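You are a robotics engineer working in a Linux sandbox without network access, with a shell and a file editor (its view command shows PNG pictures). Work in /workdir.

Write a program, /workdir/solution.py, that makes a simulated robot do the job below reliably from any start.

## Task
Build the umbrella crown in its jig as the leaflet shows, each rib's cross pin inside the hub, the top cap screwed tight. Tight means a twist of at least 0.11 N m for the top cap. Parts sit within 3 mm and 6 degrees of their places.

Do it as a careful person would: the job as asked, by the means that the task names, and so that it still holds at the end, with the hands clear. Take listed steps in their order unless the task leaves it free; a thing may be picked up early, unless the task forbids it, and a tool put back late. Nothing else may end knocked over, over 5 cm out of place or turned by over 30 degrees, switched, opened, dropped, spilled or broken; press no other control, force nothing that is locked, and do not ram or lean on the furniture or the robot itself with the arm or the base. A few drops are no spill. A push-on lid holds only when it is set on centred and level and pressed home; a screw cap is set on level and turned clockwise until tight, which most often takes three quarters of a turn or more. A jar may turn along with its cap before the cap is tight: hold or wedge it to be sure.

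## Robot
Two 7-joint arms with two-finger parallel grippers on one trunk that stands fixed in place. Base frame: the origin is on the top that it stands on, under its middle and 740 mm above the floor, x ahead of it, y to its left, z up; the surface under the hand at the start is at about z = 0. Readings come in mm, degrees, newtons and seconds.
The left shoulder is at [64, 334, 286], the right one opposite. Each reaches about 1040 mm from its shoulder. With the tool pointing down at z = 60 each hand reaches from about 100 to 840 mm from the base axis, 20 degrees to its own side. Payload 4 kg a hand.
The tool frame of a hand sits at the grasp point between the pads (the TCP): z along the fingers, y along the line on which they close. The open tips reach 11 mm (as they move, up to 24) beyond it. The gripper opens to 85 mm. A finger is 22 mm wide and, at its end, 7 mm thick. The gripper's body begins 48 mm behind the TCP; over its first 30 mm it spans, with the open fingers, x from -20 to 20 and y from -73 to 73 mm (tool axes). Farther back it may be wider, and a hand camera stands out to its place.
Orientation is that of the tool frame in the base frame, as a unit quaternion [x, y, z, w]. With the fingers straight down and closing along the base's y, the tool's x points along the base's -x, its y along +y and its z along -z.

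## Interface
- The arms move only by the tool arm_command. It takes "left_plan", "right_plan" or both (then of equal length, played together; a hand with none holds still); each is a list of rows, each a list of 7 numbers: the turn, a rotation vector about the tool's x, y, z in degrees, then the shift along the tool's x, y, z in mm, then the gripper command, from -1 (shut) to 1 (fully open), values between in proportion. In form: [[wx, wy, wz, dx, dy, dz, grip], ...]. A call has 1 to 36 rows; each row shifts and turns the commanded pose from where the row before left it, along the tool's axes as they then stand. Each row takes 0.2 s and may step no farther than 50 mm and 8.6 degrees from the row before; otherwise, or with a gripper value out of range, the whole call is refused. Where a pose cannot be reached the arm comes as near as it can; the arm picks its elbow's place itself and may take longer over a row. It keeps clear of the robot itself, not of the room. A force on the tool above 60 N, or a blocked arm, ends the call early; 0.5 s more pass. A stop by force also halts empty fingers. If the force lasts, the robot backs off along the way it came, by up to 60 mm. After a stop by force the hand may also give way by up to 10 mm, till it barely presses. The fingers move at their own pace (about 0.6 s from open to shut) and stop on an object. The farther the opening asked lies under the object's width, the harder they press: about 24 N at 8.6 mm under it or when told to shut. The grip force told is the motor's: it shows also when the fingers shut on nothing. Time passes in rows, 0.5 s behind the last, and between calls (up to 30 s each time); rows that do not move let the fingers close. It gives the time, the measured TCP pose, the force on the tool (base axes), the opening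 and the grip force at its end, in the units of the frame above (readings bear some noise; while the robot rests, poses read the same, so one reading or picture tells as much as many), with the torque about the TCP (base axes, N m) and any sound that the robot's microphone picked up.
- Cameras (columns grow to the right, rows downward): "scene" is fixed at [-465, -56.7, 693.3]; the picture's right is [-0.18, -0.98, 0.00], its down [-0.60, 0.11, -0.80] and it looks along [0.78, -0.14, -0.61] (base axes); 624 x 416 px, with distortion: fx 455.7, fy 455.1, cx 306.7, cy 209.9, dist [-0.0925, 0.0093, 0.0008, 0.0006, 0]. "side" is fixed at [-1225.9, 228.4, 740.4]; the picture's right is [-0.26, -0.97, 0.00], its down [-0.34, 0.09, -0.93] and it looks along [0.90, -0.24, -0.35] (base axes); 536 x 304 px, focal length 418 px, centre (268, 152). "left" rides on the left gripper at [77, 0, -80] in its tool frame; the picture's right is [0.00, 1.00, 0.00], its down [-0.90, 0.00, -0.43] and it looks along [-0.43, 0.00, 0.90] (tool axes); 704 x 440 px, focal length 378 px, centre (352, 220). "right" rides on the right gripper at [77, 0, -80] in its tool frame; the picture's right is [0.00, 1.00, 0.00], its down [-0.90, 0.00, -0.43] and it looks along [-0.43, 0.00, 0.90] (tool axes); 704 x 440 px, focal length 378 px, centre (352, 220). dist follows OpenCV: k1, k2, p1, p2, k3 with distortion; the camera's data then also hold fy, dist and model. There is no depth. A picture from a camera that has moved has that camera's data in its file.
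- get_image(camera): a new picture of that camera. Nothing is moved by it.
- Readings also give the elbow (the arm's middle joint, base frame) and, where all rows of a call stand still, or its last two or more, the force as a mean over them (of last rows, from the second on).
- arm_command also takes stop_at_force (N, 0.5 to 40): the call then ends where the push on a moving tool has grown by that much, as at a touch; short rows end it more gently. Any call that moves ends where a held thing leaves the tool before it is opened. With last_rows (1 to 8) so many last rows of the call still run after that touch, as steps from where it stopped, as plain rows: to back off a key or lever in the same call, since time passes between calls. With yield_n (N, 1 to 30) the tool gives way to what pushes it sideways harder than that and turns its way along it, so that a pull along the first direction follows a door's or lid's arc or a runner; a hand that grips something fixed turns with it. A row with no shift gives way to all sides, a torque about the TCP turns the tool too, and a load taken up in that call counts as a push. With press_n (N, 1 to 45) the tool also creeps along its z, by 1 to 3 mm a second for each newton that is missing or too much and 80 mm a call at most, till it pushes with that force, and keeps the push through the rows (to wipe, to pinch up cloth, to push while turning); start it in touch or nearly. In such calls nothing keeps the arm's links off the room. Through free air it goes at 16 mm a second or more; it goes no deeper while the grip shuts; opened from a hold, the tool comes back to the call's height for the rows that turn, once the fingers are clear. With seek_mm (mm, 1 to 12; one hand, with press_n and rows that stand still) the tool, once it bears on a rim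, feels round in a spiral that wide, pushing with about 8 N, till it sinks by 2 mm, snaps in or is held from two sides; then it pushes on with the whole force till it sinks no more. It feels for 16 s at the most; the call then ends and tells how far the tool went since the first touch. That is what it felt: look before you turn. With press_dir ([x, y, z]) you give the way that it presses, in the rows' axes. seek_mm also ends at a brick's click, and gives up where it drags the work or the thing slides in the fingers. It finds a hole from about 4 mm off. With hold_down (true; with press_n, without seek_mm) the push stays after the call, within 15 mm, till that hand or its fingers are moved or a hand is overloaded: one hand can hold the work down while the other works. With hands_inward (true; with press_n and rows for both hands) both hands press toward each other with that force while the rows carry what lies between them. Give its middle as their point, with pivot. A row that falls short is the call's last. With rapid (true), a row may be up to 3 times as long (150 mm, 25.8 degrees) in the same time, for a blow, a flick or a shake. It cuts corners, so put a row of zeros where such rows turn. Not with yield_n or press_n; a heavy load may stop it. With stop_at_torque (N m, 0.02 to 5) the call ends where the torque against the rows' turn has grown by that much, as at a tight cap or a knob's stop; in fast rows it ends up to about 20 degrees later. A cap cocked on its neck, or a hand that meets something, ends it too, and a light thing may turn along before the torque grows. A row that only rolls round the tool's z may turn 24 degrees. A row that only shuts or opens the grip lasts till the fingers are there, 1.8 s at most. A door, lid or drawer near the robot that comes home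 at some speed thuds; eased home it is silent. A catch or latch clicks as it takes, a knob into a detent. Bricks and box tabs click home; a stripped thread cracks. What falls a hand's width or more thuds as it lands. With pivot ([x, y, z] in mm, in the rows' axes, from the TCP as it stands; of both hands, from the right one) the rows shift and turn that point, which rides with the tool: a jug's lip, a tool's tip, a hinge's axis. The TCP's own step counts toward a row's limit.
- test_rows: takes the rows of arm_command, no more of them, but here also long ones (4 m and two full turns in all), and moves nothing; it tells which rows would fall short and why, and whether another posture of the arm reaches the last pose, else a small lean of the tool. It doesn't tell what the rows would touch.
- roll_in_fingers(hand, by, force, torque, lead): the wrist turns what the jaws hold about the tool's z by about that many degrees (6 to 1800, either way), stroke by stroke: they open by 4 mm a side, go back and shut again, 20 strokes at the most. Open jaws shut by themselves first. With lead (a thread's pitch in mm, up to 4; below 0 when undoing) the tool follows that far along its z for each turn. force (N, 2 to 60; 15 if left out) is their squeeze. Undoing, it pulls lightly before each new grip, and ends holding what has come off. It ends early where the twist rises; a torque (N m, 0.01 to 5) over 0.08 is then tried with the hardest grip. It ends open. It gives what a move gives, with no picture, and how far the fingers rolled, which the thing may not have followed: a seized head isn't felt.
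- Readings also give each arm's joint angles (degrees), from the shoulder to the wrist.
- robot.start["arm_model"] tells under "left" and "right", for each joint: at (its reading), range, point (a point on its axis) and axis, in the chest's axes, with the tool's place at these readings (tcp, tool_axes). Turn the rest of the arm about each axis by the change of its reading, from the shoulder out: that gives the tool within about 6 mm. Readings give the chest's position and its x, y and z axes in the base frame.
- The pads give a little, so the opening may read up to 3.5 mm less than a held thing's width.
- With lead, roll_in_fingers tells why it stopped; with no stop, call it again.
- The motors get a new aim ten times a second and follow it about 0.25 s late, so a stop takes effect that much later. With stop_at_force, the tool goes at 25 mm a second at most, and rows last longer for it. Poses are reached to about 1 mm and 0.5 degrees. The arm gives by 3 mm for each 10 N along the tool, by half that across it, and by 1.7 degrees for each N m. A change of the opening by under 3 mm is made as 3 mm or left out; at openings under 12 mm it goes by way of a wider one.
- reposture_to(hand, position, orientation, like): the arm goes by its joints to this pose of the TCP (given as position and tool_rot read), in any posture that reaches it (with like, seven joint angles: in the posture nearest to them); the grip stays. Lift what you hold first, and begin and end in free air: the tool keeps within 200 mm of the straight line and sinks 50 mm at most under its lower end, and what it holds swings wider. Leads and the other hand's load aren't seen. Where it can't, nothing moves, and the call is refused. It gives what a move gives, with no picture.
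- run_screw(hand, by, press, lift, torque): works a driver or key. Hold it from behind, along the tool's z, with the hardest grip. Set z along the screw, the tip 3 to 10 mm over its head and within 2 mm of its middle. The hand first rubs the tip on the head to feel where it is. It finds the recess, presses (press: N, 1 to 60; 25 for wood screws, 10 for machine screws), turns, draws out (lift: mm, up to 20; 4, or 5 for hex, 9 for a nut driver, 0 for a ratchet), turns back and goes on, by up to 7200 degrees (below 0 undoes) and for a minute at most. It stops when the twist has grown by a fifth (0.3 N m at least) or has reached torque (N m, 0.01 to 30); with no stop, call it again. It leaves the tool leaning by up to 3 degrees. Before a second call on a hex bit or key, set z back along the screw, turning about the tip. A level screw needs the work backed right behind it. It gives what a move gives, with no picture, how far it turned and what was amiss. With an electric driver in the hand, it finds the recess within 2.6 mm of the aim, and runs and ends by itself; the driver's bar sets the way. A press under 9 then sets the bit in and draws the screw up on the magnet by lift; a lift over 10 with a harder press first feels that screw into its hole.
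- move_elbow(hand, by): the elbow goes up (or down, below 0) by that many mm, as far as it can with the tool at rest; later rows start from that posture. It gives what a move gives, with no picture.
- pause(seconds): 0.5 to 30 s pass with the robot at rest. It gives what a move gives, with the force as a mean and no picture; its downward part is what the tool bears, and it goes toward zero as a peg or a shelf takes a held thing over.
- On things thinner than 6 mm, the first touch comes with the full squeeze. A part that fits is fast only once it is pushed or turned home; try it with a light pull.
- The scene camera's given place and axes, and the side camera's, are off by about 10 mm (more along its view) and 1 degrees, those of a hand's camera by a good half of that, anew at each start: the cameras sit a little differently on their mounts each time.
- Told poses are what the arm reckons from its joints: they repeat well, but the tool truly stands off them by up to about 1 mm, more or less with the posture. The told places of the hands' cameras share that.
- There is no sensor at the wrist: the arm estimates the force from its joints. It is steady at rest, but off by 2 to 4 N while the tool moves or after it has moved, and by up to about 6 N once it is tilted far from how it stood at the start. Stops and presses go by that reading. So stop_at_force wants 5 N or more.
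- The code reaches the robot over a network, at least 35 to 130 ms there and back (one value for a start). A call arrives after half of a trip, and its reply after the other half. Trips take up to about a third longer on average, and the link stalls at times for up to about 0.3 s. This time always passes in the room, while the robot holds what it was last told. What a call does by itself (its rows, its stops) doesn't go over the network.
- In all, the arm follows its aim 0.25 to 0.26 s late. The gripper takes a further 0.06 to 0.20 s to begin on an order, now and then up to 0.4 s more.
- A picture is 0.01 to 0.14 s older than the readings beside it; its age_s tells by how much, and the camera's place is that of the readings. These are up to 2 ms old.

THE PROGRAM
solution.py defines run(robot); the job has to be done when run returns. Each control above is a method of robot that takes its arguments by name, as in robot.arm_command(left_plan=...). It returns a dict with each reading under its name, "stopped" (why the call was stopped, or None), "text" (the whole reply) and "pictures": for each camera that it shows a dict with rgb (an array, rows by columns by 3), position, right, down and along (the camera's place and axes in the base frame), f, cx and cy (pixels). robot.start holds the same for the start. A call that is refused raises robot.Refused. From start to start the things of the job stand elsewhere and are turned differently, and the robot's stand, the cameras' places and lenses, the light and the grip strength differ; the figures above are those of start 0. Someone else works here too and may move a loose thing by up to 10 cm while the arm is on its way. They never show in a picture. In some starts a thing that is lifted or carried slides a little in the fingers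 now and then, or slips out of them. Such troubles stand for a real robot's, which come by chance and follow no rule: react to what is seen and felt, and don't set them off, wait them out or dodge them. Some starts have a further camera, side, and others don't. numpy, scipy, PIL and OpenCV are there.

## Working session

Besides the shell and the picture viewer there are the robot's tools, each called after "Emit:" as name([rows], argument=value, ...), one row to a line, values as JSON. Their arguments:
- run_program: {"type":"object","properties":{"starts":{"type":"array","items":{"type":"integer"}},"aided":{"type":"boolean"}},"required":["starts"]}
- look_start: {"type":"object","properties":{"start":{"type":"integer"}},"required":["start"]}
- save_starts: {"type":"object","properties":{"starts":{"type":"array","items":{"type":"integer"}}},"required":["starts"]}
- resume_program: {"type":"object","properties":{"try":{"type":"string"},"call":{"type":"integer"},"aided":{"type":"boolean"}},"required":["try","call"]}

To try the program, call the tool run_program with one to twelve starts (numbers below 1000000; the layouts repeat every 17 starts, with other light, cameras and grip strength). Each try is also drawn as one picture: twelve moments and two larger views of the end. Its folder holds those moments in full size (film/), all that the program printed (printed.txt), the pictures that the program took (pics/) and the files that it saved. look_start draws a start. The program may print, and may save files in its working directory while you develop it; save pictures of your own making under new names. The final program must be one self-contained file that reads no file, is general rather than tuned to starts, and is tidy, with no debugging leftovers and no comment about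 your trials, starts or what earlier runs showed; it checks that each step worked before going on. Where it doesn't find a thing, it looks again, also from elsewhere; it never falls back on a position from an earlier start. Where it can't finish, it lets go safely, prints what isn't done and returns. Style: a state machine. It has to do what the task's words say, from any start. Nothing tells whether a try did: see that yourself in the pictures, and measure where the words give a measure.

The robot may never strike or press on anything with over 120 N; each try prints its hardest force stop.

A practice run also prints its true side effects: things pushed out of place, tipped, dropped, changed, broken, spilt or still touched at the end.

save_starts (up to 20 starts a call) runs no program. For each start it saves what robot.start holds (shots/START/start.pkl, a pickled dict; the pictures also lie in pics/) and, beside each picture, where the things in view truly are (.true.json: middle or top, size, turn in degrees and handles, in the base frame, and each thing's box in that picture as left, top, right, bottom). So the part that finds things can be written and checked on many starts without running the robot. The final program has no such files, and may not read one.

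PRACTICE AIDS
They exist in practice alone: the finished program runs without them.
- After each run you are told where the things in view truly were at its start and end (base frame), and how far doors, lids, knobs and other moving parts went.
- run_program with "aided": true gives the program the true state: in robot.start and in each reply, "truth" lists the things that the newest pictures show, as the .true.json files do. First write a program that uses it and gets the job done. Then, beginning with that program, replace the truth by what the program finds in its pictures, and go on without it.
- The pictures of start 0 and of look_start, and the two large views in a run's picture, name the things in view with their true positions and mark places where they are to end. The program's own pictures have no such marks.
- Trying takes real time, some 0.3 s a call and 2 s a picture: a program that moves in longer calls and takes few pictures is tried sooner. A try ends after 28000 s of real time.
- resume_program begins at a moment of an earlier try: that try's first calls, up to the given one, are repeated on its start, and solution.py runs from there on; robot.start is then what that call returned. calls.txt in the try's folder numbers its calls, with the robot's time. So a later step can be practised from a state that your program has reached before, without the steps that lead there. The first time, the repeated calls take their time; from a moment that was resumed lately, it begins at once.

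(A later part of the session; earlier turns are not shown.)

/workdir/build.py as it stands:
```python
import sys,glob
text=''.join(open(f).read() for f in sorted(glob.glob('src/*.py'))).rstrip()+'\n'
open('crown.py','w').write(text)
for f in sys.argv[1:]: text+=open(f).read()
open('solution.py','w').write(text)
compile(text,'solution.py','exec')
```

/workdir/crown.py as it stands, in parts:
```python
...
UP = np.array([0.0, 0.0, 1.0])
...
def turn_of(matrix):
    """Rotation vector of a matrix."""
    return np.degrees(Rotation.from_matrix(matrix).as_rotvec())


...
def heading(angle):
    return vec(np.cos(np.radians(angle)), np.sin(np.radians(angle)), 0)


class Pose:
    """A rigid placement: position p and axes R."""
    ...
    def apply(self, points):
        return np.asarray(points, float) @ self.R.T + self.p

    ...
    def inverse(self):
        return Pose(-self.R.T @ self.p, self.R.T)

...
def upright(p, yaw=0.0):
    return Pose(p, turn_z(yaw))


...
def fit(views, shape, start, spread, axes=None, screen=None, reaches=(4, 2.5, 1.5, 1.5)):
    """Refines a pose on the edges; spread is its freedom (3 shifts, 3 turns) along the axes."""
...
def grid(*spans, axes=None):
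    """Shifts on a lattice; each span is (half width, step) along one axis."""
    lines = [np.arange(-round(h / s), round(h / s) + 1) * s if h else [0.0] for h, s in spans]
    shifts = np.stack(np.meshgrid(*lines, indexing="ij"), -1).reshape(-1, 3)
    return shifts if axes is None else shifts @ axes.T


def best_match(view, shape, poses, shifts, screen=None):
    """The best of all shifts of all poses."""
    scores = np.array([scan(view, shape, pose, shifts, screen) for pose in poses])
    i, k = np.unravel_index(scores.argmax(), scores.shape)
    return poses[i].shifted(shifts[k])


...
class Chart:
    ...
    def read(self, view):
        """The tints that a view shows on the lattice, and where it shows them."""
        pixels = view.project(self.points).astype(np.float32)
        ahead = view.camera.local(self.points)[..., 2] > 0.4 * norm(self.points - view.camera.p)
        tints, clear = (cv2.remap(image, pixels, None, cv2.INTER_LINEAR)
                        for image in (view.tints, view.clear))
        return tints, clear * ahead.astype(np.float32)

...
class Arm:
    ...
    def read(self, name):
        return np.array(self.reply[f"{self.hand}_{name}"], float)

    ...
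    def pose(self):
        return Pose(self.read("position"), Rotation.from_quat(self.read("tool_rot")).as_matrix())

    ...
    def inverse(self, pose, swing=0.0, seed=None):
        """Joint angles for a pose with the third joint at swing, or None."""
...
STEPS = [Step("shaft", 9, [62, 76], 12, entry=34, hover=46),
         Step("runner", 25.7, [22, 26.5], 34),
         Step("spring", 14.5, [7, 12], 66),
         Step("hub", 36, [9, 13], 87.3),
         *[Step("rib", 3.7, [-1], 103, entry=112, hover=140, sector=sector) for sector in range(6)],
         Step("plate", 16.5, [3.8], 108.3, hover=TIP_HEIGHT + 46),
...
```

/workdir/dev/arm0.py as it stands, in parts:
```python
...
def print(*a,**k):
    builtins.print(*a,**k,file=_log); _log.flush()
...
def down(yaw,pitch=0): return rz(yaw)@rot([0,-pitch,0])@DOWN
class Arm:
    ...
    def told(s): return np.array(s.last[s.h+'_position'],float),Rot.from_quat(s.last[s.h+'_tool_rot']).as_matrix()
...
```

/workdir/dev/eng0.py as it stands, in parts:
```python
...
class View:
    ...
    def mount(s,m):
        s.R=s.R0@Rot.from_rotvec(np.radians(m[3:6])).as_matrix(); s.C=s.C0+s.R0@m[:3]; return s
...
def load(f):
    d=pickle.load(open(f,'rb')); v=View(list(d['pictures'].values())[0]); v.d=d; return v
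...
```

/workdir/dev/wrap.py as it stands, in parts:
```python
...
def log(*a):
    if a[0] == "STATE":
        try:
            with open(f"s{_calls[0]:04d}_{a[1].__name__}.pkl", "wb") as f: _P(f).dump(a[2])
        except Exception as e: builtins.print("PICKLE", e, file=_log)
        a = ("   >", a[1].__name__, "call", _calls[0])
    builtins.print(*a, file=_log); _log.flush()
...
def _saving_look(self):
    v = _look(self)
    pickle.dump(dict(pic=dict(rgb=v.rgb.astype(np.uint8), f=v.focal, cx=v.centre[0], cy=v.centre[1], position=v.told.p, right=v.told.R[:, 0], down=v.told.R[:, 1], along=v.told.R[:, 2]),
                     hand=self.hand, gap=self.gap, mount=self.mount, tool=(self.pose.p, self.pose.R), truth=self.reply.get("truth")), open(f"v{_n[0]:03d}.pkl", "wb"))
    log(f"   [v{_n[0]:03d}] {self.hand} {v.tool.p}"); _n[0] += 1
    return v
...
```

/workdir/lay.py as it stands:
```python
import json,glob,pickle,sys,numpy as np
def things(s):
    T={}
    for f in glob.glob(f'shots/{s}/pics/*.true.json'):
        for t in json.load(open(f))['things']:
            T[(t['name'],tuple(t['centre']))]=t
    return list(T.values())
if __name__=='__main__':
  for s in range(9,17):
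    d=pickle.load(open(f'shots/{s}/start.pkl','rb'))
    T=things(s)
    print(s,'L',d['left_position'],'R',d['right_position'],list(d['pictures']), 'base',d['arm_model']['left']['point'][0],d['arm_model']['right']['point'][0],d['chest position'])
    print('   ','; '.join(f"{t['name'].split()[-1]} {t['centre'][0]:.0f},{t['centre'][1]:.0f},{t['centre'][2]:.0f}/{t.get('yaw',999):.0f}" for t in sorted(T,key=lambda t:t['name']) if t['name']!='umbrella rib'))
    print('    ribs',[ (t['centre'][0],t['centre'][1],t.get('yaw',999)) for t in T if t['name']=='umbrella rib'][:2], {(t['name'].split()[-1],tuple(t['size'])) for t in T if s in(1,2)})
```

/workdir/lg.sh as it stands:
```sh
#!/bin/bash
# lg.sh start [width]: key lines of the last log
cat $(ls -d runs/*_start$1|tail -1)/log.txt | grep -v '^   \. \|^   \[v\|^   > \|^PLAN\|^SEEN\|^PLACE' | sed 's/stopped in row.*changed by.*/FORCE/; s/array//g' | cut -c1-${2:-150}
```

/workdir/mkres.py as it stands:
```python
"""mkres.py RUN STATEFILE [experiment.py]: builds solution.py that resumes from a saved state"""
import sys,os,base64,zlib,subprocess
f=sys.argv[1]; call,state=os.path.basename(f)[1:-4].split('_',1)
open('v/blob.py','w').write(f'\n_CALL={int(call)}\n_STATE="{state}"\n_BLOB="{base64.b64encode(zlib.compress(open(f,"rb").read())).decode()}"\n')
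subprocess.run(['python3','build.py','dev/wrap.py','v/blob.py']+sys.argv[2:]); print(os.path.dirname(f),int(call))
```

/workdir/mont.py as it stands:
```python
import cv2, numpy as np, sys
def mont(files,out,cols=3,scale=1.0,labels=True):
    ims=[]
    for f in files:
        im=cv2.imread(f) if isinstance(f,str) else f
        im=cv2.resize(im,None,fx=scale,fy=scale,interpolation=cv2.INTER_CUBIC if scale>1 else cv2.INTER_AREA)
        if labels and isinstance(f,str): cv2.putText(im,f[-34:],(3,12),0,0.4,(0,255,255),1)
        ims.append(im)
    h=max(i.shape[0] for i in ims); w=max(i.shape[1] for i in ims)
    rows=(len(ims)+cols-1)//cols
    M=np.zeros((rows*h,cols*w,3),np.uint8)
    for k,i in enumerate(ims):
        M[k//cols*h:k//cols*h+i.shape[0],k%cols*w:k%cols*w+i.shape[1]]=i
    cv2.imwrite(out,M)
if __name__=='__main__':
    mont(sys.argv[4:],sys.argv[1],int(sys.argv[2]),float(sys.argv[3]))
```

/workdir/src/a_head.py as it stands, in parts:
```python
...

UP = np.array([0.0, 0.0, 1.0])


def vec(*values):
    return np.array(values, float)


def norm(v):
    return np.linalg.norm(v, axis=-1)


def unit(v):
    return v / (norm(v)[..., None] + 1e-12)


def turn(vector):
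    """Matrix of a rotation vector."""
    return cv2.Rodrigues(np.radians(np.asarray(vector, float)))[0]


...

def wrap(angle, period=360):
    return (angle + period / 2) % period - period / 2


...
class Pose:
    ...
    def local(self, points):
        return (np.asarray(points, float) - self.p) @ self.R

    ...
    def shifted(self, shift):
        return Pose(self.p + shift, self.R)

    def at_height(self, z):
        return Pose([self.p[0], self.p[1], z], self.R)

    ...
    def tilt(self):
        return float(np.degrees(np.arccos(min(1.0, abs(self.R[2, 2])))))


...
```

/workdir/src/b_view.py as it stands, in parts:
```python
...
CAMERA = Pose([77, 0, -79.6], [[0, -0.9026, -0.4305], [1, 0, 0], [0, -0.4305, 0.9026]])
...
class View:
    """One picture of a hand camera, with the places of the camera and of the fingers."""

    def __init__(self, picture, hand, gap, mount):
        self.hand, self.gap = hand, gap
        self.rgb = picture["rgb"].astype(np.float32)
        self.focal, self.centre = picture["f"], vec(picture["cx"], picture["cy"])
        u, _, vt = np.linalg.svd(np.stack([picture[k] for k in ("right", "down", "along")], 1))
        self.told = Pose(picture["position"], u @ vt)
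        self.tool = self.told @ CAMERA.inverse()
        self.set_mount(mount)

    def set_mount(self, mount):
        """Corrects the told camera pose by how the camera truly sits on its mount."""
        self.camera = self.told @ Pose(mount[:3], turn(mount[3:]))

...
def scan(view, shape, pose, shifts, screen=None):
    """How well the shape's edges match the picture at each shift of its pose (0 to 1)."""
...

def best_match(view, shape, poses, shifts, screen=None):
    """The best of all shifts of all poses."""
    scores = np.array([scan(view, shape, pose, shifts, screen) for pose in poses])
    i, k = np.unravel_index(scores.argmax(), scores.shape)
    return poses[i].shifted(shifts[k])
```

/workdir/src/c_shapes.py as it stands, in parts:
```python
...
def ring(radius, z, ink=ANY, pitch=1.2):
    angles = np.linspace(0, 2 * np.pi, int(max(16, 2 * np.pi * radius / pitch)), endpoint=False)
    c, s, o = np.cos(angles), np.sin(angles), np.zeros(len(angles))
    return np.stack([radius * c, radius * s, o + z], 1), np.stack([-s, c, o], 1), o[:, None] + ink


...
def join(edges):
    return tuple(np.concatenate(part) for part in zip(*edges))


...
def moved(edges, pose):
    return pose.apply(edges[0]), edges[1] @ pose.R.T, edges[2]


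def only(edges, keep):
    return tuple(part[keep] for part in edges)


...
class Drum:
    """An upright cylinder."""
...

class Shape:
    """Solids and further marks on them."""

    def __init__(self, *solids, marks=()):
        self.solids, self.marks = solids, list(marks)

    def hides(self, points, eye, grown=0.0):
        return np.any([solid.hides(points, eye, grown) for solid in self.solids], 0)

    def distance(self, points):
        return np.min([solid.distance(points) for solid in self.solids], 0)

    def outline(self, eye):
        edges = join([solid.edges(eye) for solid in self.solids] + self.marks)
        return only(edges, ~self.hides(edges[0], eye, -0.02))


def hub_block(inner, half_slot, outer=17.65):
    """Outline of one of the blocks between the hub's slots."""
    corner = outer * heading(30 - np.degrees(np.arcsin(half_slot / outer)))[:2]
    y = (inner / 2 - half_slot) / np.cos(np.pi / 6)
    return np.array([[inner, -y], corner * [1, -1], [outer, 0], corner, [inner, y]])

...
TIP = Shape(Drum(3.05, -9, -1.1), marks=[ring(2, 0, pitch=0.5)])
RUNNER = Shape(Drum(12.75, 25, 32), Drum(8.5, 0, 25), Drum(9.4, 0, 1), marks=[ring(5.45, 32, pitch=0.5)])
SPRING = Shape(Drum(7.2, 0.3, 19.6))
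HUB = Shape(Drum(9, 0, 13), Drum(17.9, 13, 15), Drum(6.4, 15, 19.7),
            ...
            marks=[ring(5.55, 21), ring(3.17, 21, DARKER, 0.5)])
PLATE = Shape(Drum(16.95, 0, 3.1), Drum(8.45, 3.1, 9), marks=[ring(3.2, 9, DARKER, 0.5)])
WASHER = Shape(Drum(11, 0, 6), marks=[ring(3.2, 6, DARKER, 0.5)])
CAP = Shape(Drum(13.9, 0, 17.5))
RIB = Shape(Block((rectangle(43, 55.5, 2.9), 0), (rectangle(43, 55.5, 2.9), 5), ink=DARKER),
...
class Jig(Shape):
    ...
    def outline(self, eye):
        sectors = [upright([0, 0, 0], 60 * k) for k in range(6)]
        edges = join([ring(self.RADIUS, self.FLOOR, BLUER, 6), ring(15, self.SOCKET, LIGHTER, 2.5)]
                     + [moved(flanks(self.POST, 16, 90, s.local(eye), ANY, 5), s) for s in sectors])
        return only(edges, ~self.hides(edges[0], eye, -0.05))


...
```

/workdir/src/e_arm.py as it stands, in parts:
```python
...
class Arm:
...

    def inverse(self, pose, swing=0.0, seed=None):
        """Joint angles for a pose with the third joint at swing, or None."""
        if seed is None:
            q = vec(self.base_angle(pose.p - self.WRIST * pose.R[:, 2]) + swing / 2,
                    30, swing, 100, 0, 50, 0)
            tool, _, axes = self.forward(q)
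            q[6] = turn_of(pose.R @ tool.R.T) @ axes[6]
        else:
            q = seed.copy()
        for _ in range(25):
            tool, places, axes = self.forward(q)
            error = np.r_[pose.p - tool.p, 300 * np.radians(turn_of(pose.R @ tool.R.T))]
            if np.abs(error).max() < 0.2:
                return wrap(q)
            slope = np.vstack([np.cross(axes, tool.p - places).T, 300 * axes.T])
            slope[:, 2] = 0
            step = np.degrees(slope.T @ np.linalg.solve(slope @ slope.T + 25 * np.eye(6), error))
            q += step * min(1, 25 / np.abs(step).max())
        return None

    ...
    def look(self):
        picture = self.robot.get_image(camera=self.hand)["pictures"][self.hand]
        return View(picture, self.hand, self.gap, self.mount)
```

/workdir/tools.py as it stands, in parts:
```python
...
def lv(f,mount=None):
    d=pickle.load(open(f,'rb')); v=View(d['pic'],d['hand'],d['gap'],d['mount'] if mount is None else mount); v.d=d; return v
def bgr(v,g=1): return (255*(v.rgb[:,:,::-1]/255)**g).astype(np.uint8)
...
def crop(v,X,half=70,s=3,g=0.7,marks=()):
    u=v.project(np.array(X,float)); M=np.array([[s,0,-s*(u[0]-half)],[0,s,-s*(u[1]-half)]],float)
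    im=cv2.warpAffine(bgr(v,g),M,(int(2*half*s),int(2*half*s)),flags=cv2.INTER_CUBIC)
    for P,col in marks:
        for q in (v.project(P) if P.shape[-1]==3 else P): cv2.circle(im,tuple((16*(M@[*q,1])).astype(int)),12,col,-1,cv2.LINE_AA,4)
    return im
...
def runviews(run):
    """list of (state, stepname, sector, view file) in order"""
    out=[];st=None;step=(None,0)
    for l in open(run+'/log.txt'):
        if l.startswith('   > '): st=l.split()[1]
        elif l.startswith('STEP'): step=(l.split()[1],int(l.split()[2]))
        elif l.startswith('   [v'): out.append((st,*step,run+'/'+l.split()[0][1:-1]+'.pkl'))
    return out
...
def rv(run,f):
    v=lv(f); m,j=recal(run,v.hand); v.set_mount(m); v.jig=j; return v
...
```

View /workdir/v/a.png

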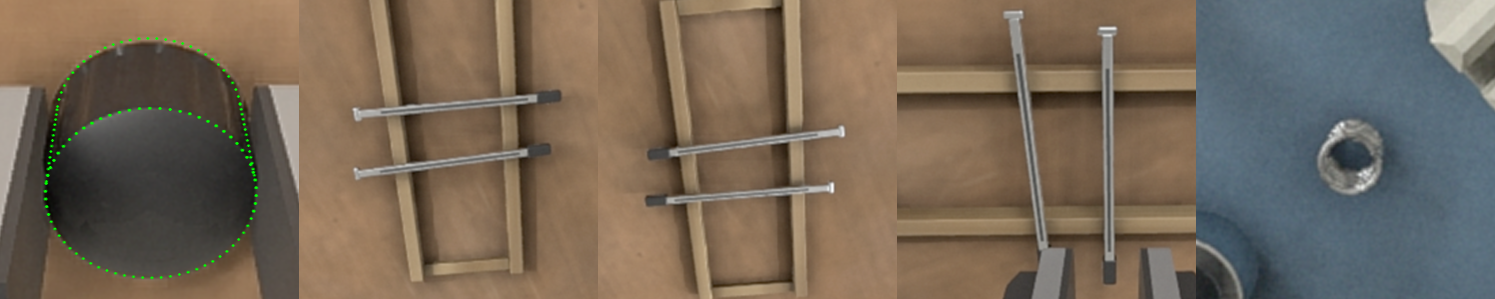

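```bash
cd /workdir && python3 - <<'E'
s=open('src/c_shapes.py').read()
s=s.replace("Shape(Drum(12.75, 25, 32), Drum(8.5, 0, 25), Drum(9.4, 0, 1),","Shape(Drum(12.6, 24, 32), Drum(8.55, 0, 24), Drum(9.5, 0, 1),")
s=s.replace("Drum(7.2, 0.3, 19.6)","Drum(7, 0.3, 19.7)")
s=s.replace("Shape(Drum(16.95, 0, 3.1), Drum(8.45, 3.1, 9), marks=[ring(3.2, 9,","Shape(Drum(17, 0, 3.05), Drum(8.6, 3.05, 9), marks=[ring(3.15, 9,")
s=s.replace("Shape(Drum(11, 0, 6), marks=[ring(3.2, 6,","Shape(Drum(10.7, 0, 6.2), marks=[ring(3.15, 6.2,")
s=s.replace("CAP = Shape(Drum(13.9, 0, 17.5))","CAP = Shape(Drum(13.15, 0, 16.6))")
open('src/c_shapes.py','w').write(s)
E
python3 build.py dev/wrap.py; python3 - <<'E'
from tools import *
S={s.name:s for s in STEPS}
for run in ['runs/018_start14','runs/018_start12','runs/018_start13','runs/018_start23']:
    L=open(run+'/log.txt').read().split('\n'); last=None
    rvs=runviews(run)
    out=[]
    for a,b in zip(rvs,rvs[1:]):
        if a[0]=='grasp' and b[0]=='aim':
            st=S[a[1]]; va,vb=rv(run,a[3]),rv(run,b[3])
            if va.tool.tilt>3: continue
            lev={'rib':12,'shaft':6}.get(st.name,0)
            yaw=va.tool.yaw+180
            p=upright((va.tool.p*[1,1,0])+lev*UP+(12*heading(yaw) if st.name=='rib' else 0),yaw)
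            p=best_match(va,st.shape,[p@upright([0,0,0],y) for y in (range(0,60,3) if st.name=='hub' else [0])],grid((2,.4),(2,.4),(0,1)))
            fa=fit([va],st.shape,p,[2,2,0,0,0,3 if st.period else 0]); held=va.tool.inverse()@fa.pose
            fb=fit([vb],st.shape,vb.tool@held,[1.5,1.5,0,0,0,0],axes=vb.tool.R)
            fc=fit([vb],st.shape,fb.pose,[4,1.5,4,0,6,0],axes=vb.tool.R)
            d=(vb.tool.inverse()@fb.pose).p-held.p; e=(vb.tool.inverse()@fc.pose).p-held.p
            out.append(f"{st.name[:3]} {fa.support:.2f} [{d[0]:.1f} {d[1]:.1f}] {fb.support:.2f} [{e[0]:.1f} {e[2]:.1f} {turn_of(vb.tool.R.T@fc.pose.R@held.R.T)[1]:.1f}] {fc.support:.2f}")
    print(run); print('\n'.join('  '+' | '.join(out[i:i+3]) for i in range(0,len(out),3)))
E
```

```text
runs/018_start14
  sha 0.45 [-1.5 -0.1] 0.71 [-1.1 -1.2 -0.4] 0.71 | run 0.69 [0.0 0.0] 0.73 [1.0 -0.6 1.2] 0.82 | spr 0.81 [-0.0 -0.0] 0.70 [-2.4 1.6 -2.9] 0.80
  hub 0.69 [0.0 -0.0] 0.68 [0.5 -0.8 -0.5] 0.77 | rib 0.94 [-0.0 0.0] 0.75 [0.9 -0.1 2.0] 0.77 | rib 0.85 [-0.1 -0.0] 0.74 [0.9 -0.1 2.1] 0.82
  rib 0.89 [-0.1 -0.1] 0.78 [0.9 0.6 2.7] 0.80 | rib 0.93 [-0.0 -0.1] 0.80 [1.1 -0.1 2.4] 0.81 | rib 0.98 [-0.1 -0.0] 0.59 [1.2 1.1 3.8] 0.62
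  rib 0.94 [-0.2 -0.0] 0.58 [1.9 0.5 4.8] 0.62 | pla 0.82 [0.0 0.0] 0.84 [0.5 -0.8 -0.3] 0.86 | was 0.70 [-0.1 0.1] 0.72 [1.2 -1.5 2.4] 0.84
runs/018_start12
  sha 0.43 [0.1 0.0] 0.66 [1.0 -2.4 -0.8] 0.75 | run 0.83 [0.1 -0.0] 0.73 [0.5 0.1 0.9] 0.77 | spr 0.68 [0.2 0.1] 0.54 [1.2 -2.0 -1.3] 0.61
  hub 0.61 [-0.0 -0.0] 0.63 [0.9 -1.4 -0.0] 0.71 | rib 0.64 [0.0 0.2] 0.57 [1.3 -0.9 2.6] 0.58 | rib 0.55 [0.2 0.2] 0.57 [1.0 0.2 2.1] 0.56
  rib 0.66 [0.2 -0.1] 0.63 [-1.5 4.9 -0.4] 0.77 | rib 0.71 [0.5 -0.1] 0.63 [1.5 -0.3 2.5] 0.62 | rib 0.72 [0.1 -0.0] 0.57 [0.8 1.0 2.7] 0.60
  rib 0.75 [0.0 -0.0] 0.54 [2.1 1.5 6.1] 0.67 | pla 0.68 [-0.0 -0.0] 0.82 [0.5 -0.8 -0.4] 0.85 | was 0.67 [-0.1 -0.0] 0.78 [-0.9 1.3 0.7] 0.80
runs/018_start13
  sha 0.39 [1.8 -0.1] 0.61 [2.6 -1.5 0.6] 0.62 | run 0.65 [-0.0 0.0] 0.65 [0.0 0.7 1.1] 0.77 | spr 0.59 [0.1 -0.1] 0.54 [-2.6 3.3 -0.4] 0.72
  hub 0.58 [0.0 -0.1] 0.61 [0.8 -1.0 -0.1] 0.70 | rib 0.66 [-0.6 0.1] 0.68 [0.4 -1.0 1.4] 0.68 | rib 0.78 [0.1 -0.0] 0.69 [1.2 0.5 2.9] 0.68
  rib 0.73 [-0.5 -0.0] 0.63 [0.4 0.9 2.9] 0.68 | rib 0.78 [0.0 -0.2] 0.62 [2.2 -0.7 4.3] 0.63 | rib 0.79 [-0.0 -0.0] 0.38 [1.9 0.2 4.5] 0.41
  rib 0.79 [0.0 -0.0] 0.43 [1.5 -0.3 3.0] 0.47 | pla 0.63 [0.0 -0.0] 0.77 [-0.3 0.2 -0.9] 0.78 | was 0.87 [-0.0 0.0] 0.83 [0.8 -0.8 1.8] 0.82
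runs/018_start23
  sha 0.38 [1.0 -0.1] 0.50 [2.4 -0.3 2.4] 0.62 | run 0.68 [1.3 0.2] 0.18 [-1.2 1.1 -2.8] 0.20
```

```bash
cd /workdir && python3 - <<'E'
from tools import *
for run in ['runs/018_start14','runs/018_start12']:
    out=[]
    for st,name,sec,f in runviews(run)[12:75]:
        if st in('grasp','aim','check'):
            v=lv(f); T=Pose(*v.d['tool']); d=T.inverse()@v.tool
            out.append(f"{st[0]}{v.tool.yaw:4.0f} {d.p[0]:.1f},{d.p[1]:.1f},{d.p[2]:.1f} r{turn_of(d.R).round(1)}")
    print('\n'.join(' | '.join(out[i:i+3]) for i in range(0,len(out),3)))
print(v.told.p, v.d['tool'])
E
```

```text
g  71 0.5,0.4,-0.0 r[-0.  0.  0.] | a  30 0.5,0.1,-0.0 r[-0.1  0.1 -0.1] | c  30 0.7,0.2,0.0 r[ 0.  -0.  -0.1]
g  45 0.5,0.3,-0.1 r[ 0. -0.  0.] | a  30 0.6,-0.0,0.2 r[-0. -0. -0.] | c  30 0.9,0.1,-0.1 r[ 0. -0.  0.]
g  75 0.3,0.6,-0.0 r[-0. -0. -0.] | a  30 0.6,0.1,-0.2 r[-0.1  0.   0. ] | c  30 0.7,0.1,0.0 r[-0.1  0.   0. ]
g-159 -0.5,0.3,0.5 r[ 0. -0.  0.] | g -75 0.2,-0.7,0.2 r[-0.1  0.1  0.1] | a -44 0.4,-0.4,-0.3 r[ 0.   0.  -0.1]
c -44 0.5,-0.7,0.1 r[ 0.   0.1 -0.1] | g-146 -0.7,-0.0,-0.0 r[ 0.   0.1 -0. ] | a-150 -0.8,-0.1,-0.2 r[-0.  0. -0.]
c-150 -1.0,0.0,-0.1 r[-0.   0.1 -0. ] | g-148 -0.9,0.0,-0.2 r[ 0.1  0.  -0.1] | a -90 -0.3,-0.6,0.1 r[ 0.   0.  -0.1]
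c -90 -0.6,-0.6,-0.0 r[ 0.  -0.  -0.1] | g-145 -0.6,-0.3,0.1 r[-0. -0. -0.] | a -30 0.2,-0.6,-0.0 r[-0.1 -0.   0. ]
c -30 0.4,-0.4,-0.3 r[-0.1  0.  -0.1] | g-147 -1.2,-0.1,-0.1 r[ 0.1 -0.1 -0. ] | a  30 0.5,0.2,-0.1 r[-0.  0. -0.]
c  30 0.6,-0.2,-0.0 r[-0. -0. -0.] | g-147 -0.6,-0.1,0.2 r[ 0.   0.1 -0.1] | a  90 0.2,0.8,-0.1 r[-0. -0.  0.]
c  90 0.1,0.7,-0.0 r[-0.   0.1 -0. ] | g-148 -0.9,-0.0,-0.1 r[ 0. -0.  0.]
g-111 0.4,-0.5,-0.2 r[-0.1 -0.  -0. ] | a-150 0.3,-0.7,0.2 r[-0.  0.  0.] | c-150 0.1,-0.9,0.1 r[-0.1  0.   0. ]
g -90 0.8,-0.2,0.4 r[ 0. -0. -0.] | a-105 0.6,-0.5,0.1 r[ 0. -0. -0.] | c-105 0.7,-0.5,0.1 r[ 0. -0. -0.]
g -15 -0.0,-0.7,0.7 r[ 0.1 -0.1 -0.1] | a -30 -0.0,-0.7,0.8 r[ 0.   0.1 -0. ] | c -30 0.1,-0.7,1.1 r[-0.  -0.1 -0. ]
g  19 0.2,-0.6,0.3 r[ 0.1 -0.  -0. ] | g -31 -0.2,-0.6,0.8 r[-0.   0.  -0.1] | a -30 -0.0,-0.4,0.8 r[-0.1  0.  -0. ]
c -30 -0.1,-0.6,0.6 r[ 0.1 -0.  -0. ] | g 161 -0.4,0.8,0.7 r[ 0. -0. -0.] | a-150 -0.5,0.3,0.4 r[-0.1  0.1  0. ]
c-150 -0.6,0.2,0.7 r[ 0.1  0.  -0. ] | g 159 -0.1,0.9,0.7 r[0.  0.1 0. ] | a -90 -0.8,-0.4,0.6 r[-0. -0. -0.]
c -90 -0.5,-0.3,0.6 r[-0.1 -0.  -0.1] | g 160 -0.7,-0.8,-0.0 r[ 0.   0.1 -0. ] | a -30 0.7,0.8,-0.2 r[ 0.   0.  -0.1]
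c -31 0.6,0.5,0.2 r[ 0. -0.  0.] | g 159 -0.3,-0.4,0.3 r[-0.1  0.1  0. ] | a  30 -0.2,0.9,-0.1 r[ 0.1 -0.  -0.1]
c  30 -0.3,0.9,-0.0 r[ 0.1 -0.1 -0.1] | g 162 -0.4,-0.7,0.2 r[ 0.1  0.1 -0. ]
[ 164.5 -144.7  114.5] (array([ 237.5, -167.8,   35.1]), array([[-0.95,  0.31,  0.  ],
       [ 0.31,  0.95,  0.  ],
       [-0.  ,  0.  , -1.  ]]))
```

```bash
cd /workdir && python3 - <<'E'
from tools import *
ims=[]
for run,name,sec in (('runs/018_start23','runner',0),('runs/018_start13','rib',4)):
    rvs=runviews(run)
    for a,b in zip(rvs,rvs[1:]):
        if a[0]=='grasp' and b[0]=='aim' and a[1:3]==(name,sec):
            for x in (a,b):
                v=rv(run,x[3]); ims.append(crop(v,v.tool.apply([0 if name=='runner' else 25,0,28]),85,2.1,0.6))
cv2.imwrite('v/a.png',np.hstack(ims))
E
./lg.sh 23 | sed -n '/STEP runner/,/STEP spring/p'; grep -A14 "^GRIP 25" runs/018_start23/log.txt | cut -c1-130
```

```text
STEP runner 0
REFIND [([415.1, 377.8, 0.0], 0.0, 0.73)]
NEAR [2.4  0.71 0.  ] 0.0 0.04553234208079063
TROUBLE the runner is no longer where it was seen
SEARCH [([494.5, 408.1, 0.0], 1.17)]
STEP runner 0
REFIND [([494.2, 408.6, 0.0], 0.0, 0.74)]
NEAR [-0.06  0.02  0.  ] 0.0 0.7008374014336044
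GRIP 25.7 held [-0.04  1.16 45.9 ] [1.14 0.51 0.  ] 0.0 0.6972750647593353
HOVER [0.24 0.14 0.  ] 0.09906853588387435 free (([-1.17,  0.13,  1.24]), ([ 0.  , -2.45, -0.  ]), 0.18)
TARGET [  0.27   0.63 130.  ] 0.6189703816273174 61
SEAT runner [0.23 0.04 5.1 ] None
CHECK runner [ 0.64 -0.3   0.  ] 0.0 0.6469933022298086 223
STEP spring 0
GRIP 25.7 held [-0.04  1.16 45.9 ] [1.14 0.51 0.  ] 0.0 0.6972750647593353
   > carry call 89
PLACE [329.97 154.36  79.9 ] -105.17188679638593 [  33.    9.    0.  116.   -0.   56. -108.] -2.100271739401819
   . l t206.4 aim [494.17 408.6  213.9 ] y-60 t0 err [-0.57 -0.2  -0.2 ] F[ 0.2 -0.3 -0.8] g25.7 q[  -9   23    2   95   -1   62 -
   . l t209.0 aim [329.97 154.36 213.9 ] y-105 t0 err [ 0.23 -0.16 -0.  ] F[0.6 0.  0.4] g24.8 q[  32    9   -1  116    0   56 -10
   . l t210.0 aim [329.97 154.36 213.9 ] y-105 t0 err [ 0.33 -0.06 -0.3 ] F[ 0.6 -0.1  0.3] g24.8 q[  32    9   -1  116    0   56 
   > aim call 92
   [v027] left [330.95 153.96 213.45]
HOVER [0.24 0.14 0.  ] 0.09906853588387435 free (array([-1.17,  0.13,  1.24]), array([ 0.  , -2.45, -0.  ]), 0.18)
TARGET [  0.27   0.63 130.  ] 0.6189703816273174 61
   > seat call 93
   . l t211.4 aim [330.04 154.8  180.9 ] y-105 t0 err [-0.14  0.    0.3 ] F[ 0.2 -0.2  0.9] g24.8 q[  32   12   -1  119    0   49 
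   . l t216.0 aim [330.04 154.8   84.9 ] y-105 t0 err [ 0.16 -0.1   0.1 ] F[-0.7 -0.1  1.5] g24.8 q[  33   24    0  127    0   29 
SEAT runner [0.23 0.04 5.1 ] None
   [v028] left [330.84 154.27  84.94]
```

View /workdir/v/a.png

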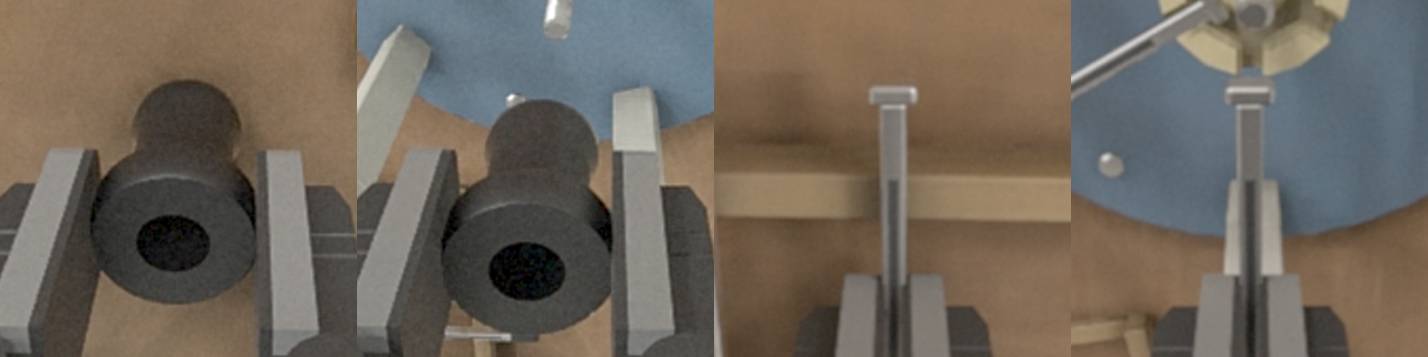

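```bash
cd /workdir
python3 - <<'E'
s=open('src/b_view.py').read()
s=s.replace('''    def __init__(self, picture, hand, gap, mount):
        self.hand, self.gap = hand, gap''','''    def __init__(self, picture, hand, tcp, gap, mount):
        self.hand, self.gap = hand, gap''')
s=s.replace('''        self.told = Pose(picture["position"], u @ vt)
        self.tool = self.told @ CAMERA.inverse()
''','''        self.tool = Pose(tcp, u @ vt @ CAMERA.R.T)
''')
s=s.replace("self.camera = self.told @ Pose(mount[:3], turn(mount[3:]))","self.camera = self.tool @ CAMERA @ Pose(mount[:3], turn(mount[3:]))")
s=s.replace('''def best_match(view, shape, poses, shifts, screen=None):
    """The best of all shifts of all poses."""
    scores = np.array([scan(view, shape, pose, shifts, screen) for pose in poses])
    i, k = np.unravel_index(scores.argmax(), scores.shape)
    return poses[i].shifted(shifts[k])
''','''def best_matches(views, shape, poses, shifts, screen=None):
    """Each of the poses at the best of the shifts, the best of them first."""
    scores = np.array([sum(scan(view, shape, pose, shifts, screen) for view in views) for pose in poses])
    return [poses[i].shifted(shifts[scores[i].argmax()]) for i in np.argsort(-scores.max(1))]


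def best_match(view, shape, poses, shifts, screen=None):
    return best_matches([view], shape, poses, shifts, screen)[0]
''')
open('src/b_view.py','w').write(s)

s=open('src/a_head.py').read()
s=s.replace('''        return float(np.degrees(np.arccos(min(1.0, abs(self.R[2, 2])))))
''','''        """How far the z axis is from plumb, whether it points up or down."""
        return 90 - abs(90 - angle_between(self.R[:, 2], UP))

    def spun(self, point, vector):
        """Turned about a point by a rotation vector."""
        return Pose(point, turn(vector)) @ self.shifted(-np.asarray(point))
''')
s=s.replace('''def wrap(angle''','''def angle_between(a, b):
    return float(np.degrees(np.arccos(np.clip(unit(a) @ unit(b), -1, 1))))


def wrap(angle''')
s=s.replace('''UP = np.array([0.0, 0.0, 1.0])
''','''UP = np.array([0.0, 0.0, 1.0])
FLAT = np.array([1.0, 1.0, 0.0])
''')
open('src/a_head.py','w').write(s)

s=open('src/e_arm.py').read()
s=s.replace('''        picture = self.robot.get_image(camera=self.hand)["pictures"][self.hand]
        return View(picture, self.hand, self.gap, self.mount)''','''        self.reply = self.robot.get_image(camera=self.hand)
        return View(self.reply["pictures"][self.hand], self.hand, self.pose.p, self.gap, self.mount)''')
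s=s.replace('''    def inverse(self, pose, swing''','''    def raised(self, pose, z):
        """The pose at another height, drawn in or out as far as the wrist's reach demands."""
        pose = pose.at_height(z)
        wrist = pose.p - self.WRIST * pose.R[:, 2] - self.shoulder
        near, far = np.sqrt(np.maximum(vec(256, 720) ** 2 - wrist[2] ** 2, 0))
        out = wrist * FLAT
        return pose.shifted(unit(out) * np.clip(norm(out), near, far) - out)

    def inverse(self, pose, swing''')
open('src/e_arm.py','w').write(s)

s=open('src/c_shapes.py').read()
s=s.replace('''class Shape:
    """Solids and further marks on them."""
''','''class Placed:
    """A shape at a pose, as a solid of a larger shape."""

    def __init__(self, shape, pose):
        self.shape, self.pose = shape, pose

    def hides(self, points, eye, grown):
        return self.shape.hides(self.pose.local(points), self.pose.local(eye), grown)

    def distance(self, points):
        return self.shape.distance(self.pose.local(points))

    def edges(self, eye):
        return moved(self.shape.outline(self.pose.local(eye)), self.pose)


class Shape:
    """Solids and further marks on them."""
''')
s=s.replace('''        return only(edges, ~self.hides(edges[0], eye, -0.02))

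''','''        return only(edges, ~self.hides(edges[0], eye, -0.02))

    @cached_property
    def hull(self):
        """Points that span the shape."""
        return join([solid.edges(1000 * UP) for solid in self.solids] + self.marks)[0]

''',1)
open('src/c_shapes.py','w').write(s)

s=open('dev/wrap.py').read()
s=s.replace("position=v.told.p, right=v.told.R[:, 0], down=v.told.R[:, 1], along=v.told.R[:, 2])","**dict(zip(('right','down','along'), (v.tool @ CAMERA).R.T)))")
open('dev/wrap.py','w').write(s)
s=open('tools.py').read()
s=s.replace("v=View(d['pic'],d['hand'],d['gap'],","v=View(d['pic'],d['hand'],d['tool'][0],d['gap'],")
open('tools.py','w').write(s)
E
grep -n "" runs/018_start13/log.txt | sed -n '/TROUBLE the cap/,$p' | cut -c1-150 | head -8; python3 - <<'E'
import pickle,glob
f=glob.glob('runs/009*/v000.pkl')[0]; d=pickle.load(open(f,'rb')); print(d.keys())
fs=glob.glob('runs/00[1-6]*/*.pkl')
for f in fs[:40]:
    d=pickle.load(open(f,'rb'))
    if 'pictures' in d and len(d['pictures'])==1: print(f,{k:v for k,v in d.items() if k not in('pictures','text','arm_model','truth')}); break
E
```

```text
614:TROUBLE the cap is not where it was seen
615:   > recover call 340
616:   . r t606.0 aim [408.92 276.77 132.  ] y150 t0 err [0.08 0.03 0.4 ] F[ 0.8  1.5 -0.6] g40.4 q[ 60  66   2  26  -2  88 -89]  
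617:   . r t607.5 aim [408.92 276.77 192.  ] y150 t0 err [0.18 0.43 0.1 ] F[ 0.2  0.7 -0.3] g40.4 q[ 60  69   3  10  -3 102 -90]  
618:   > search call 342
619:TROUBLE there is no free way for the hand
620:   > recover call 342
621:   > search call 342
dict_keys(['pic', 'hand', 'gap', 'mount', 'tool', 'tag'])
runs/004_start6/rib2.pkl {'stopped': None, 'taken': ''}
```

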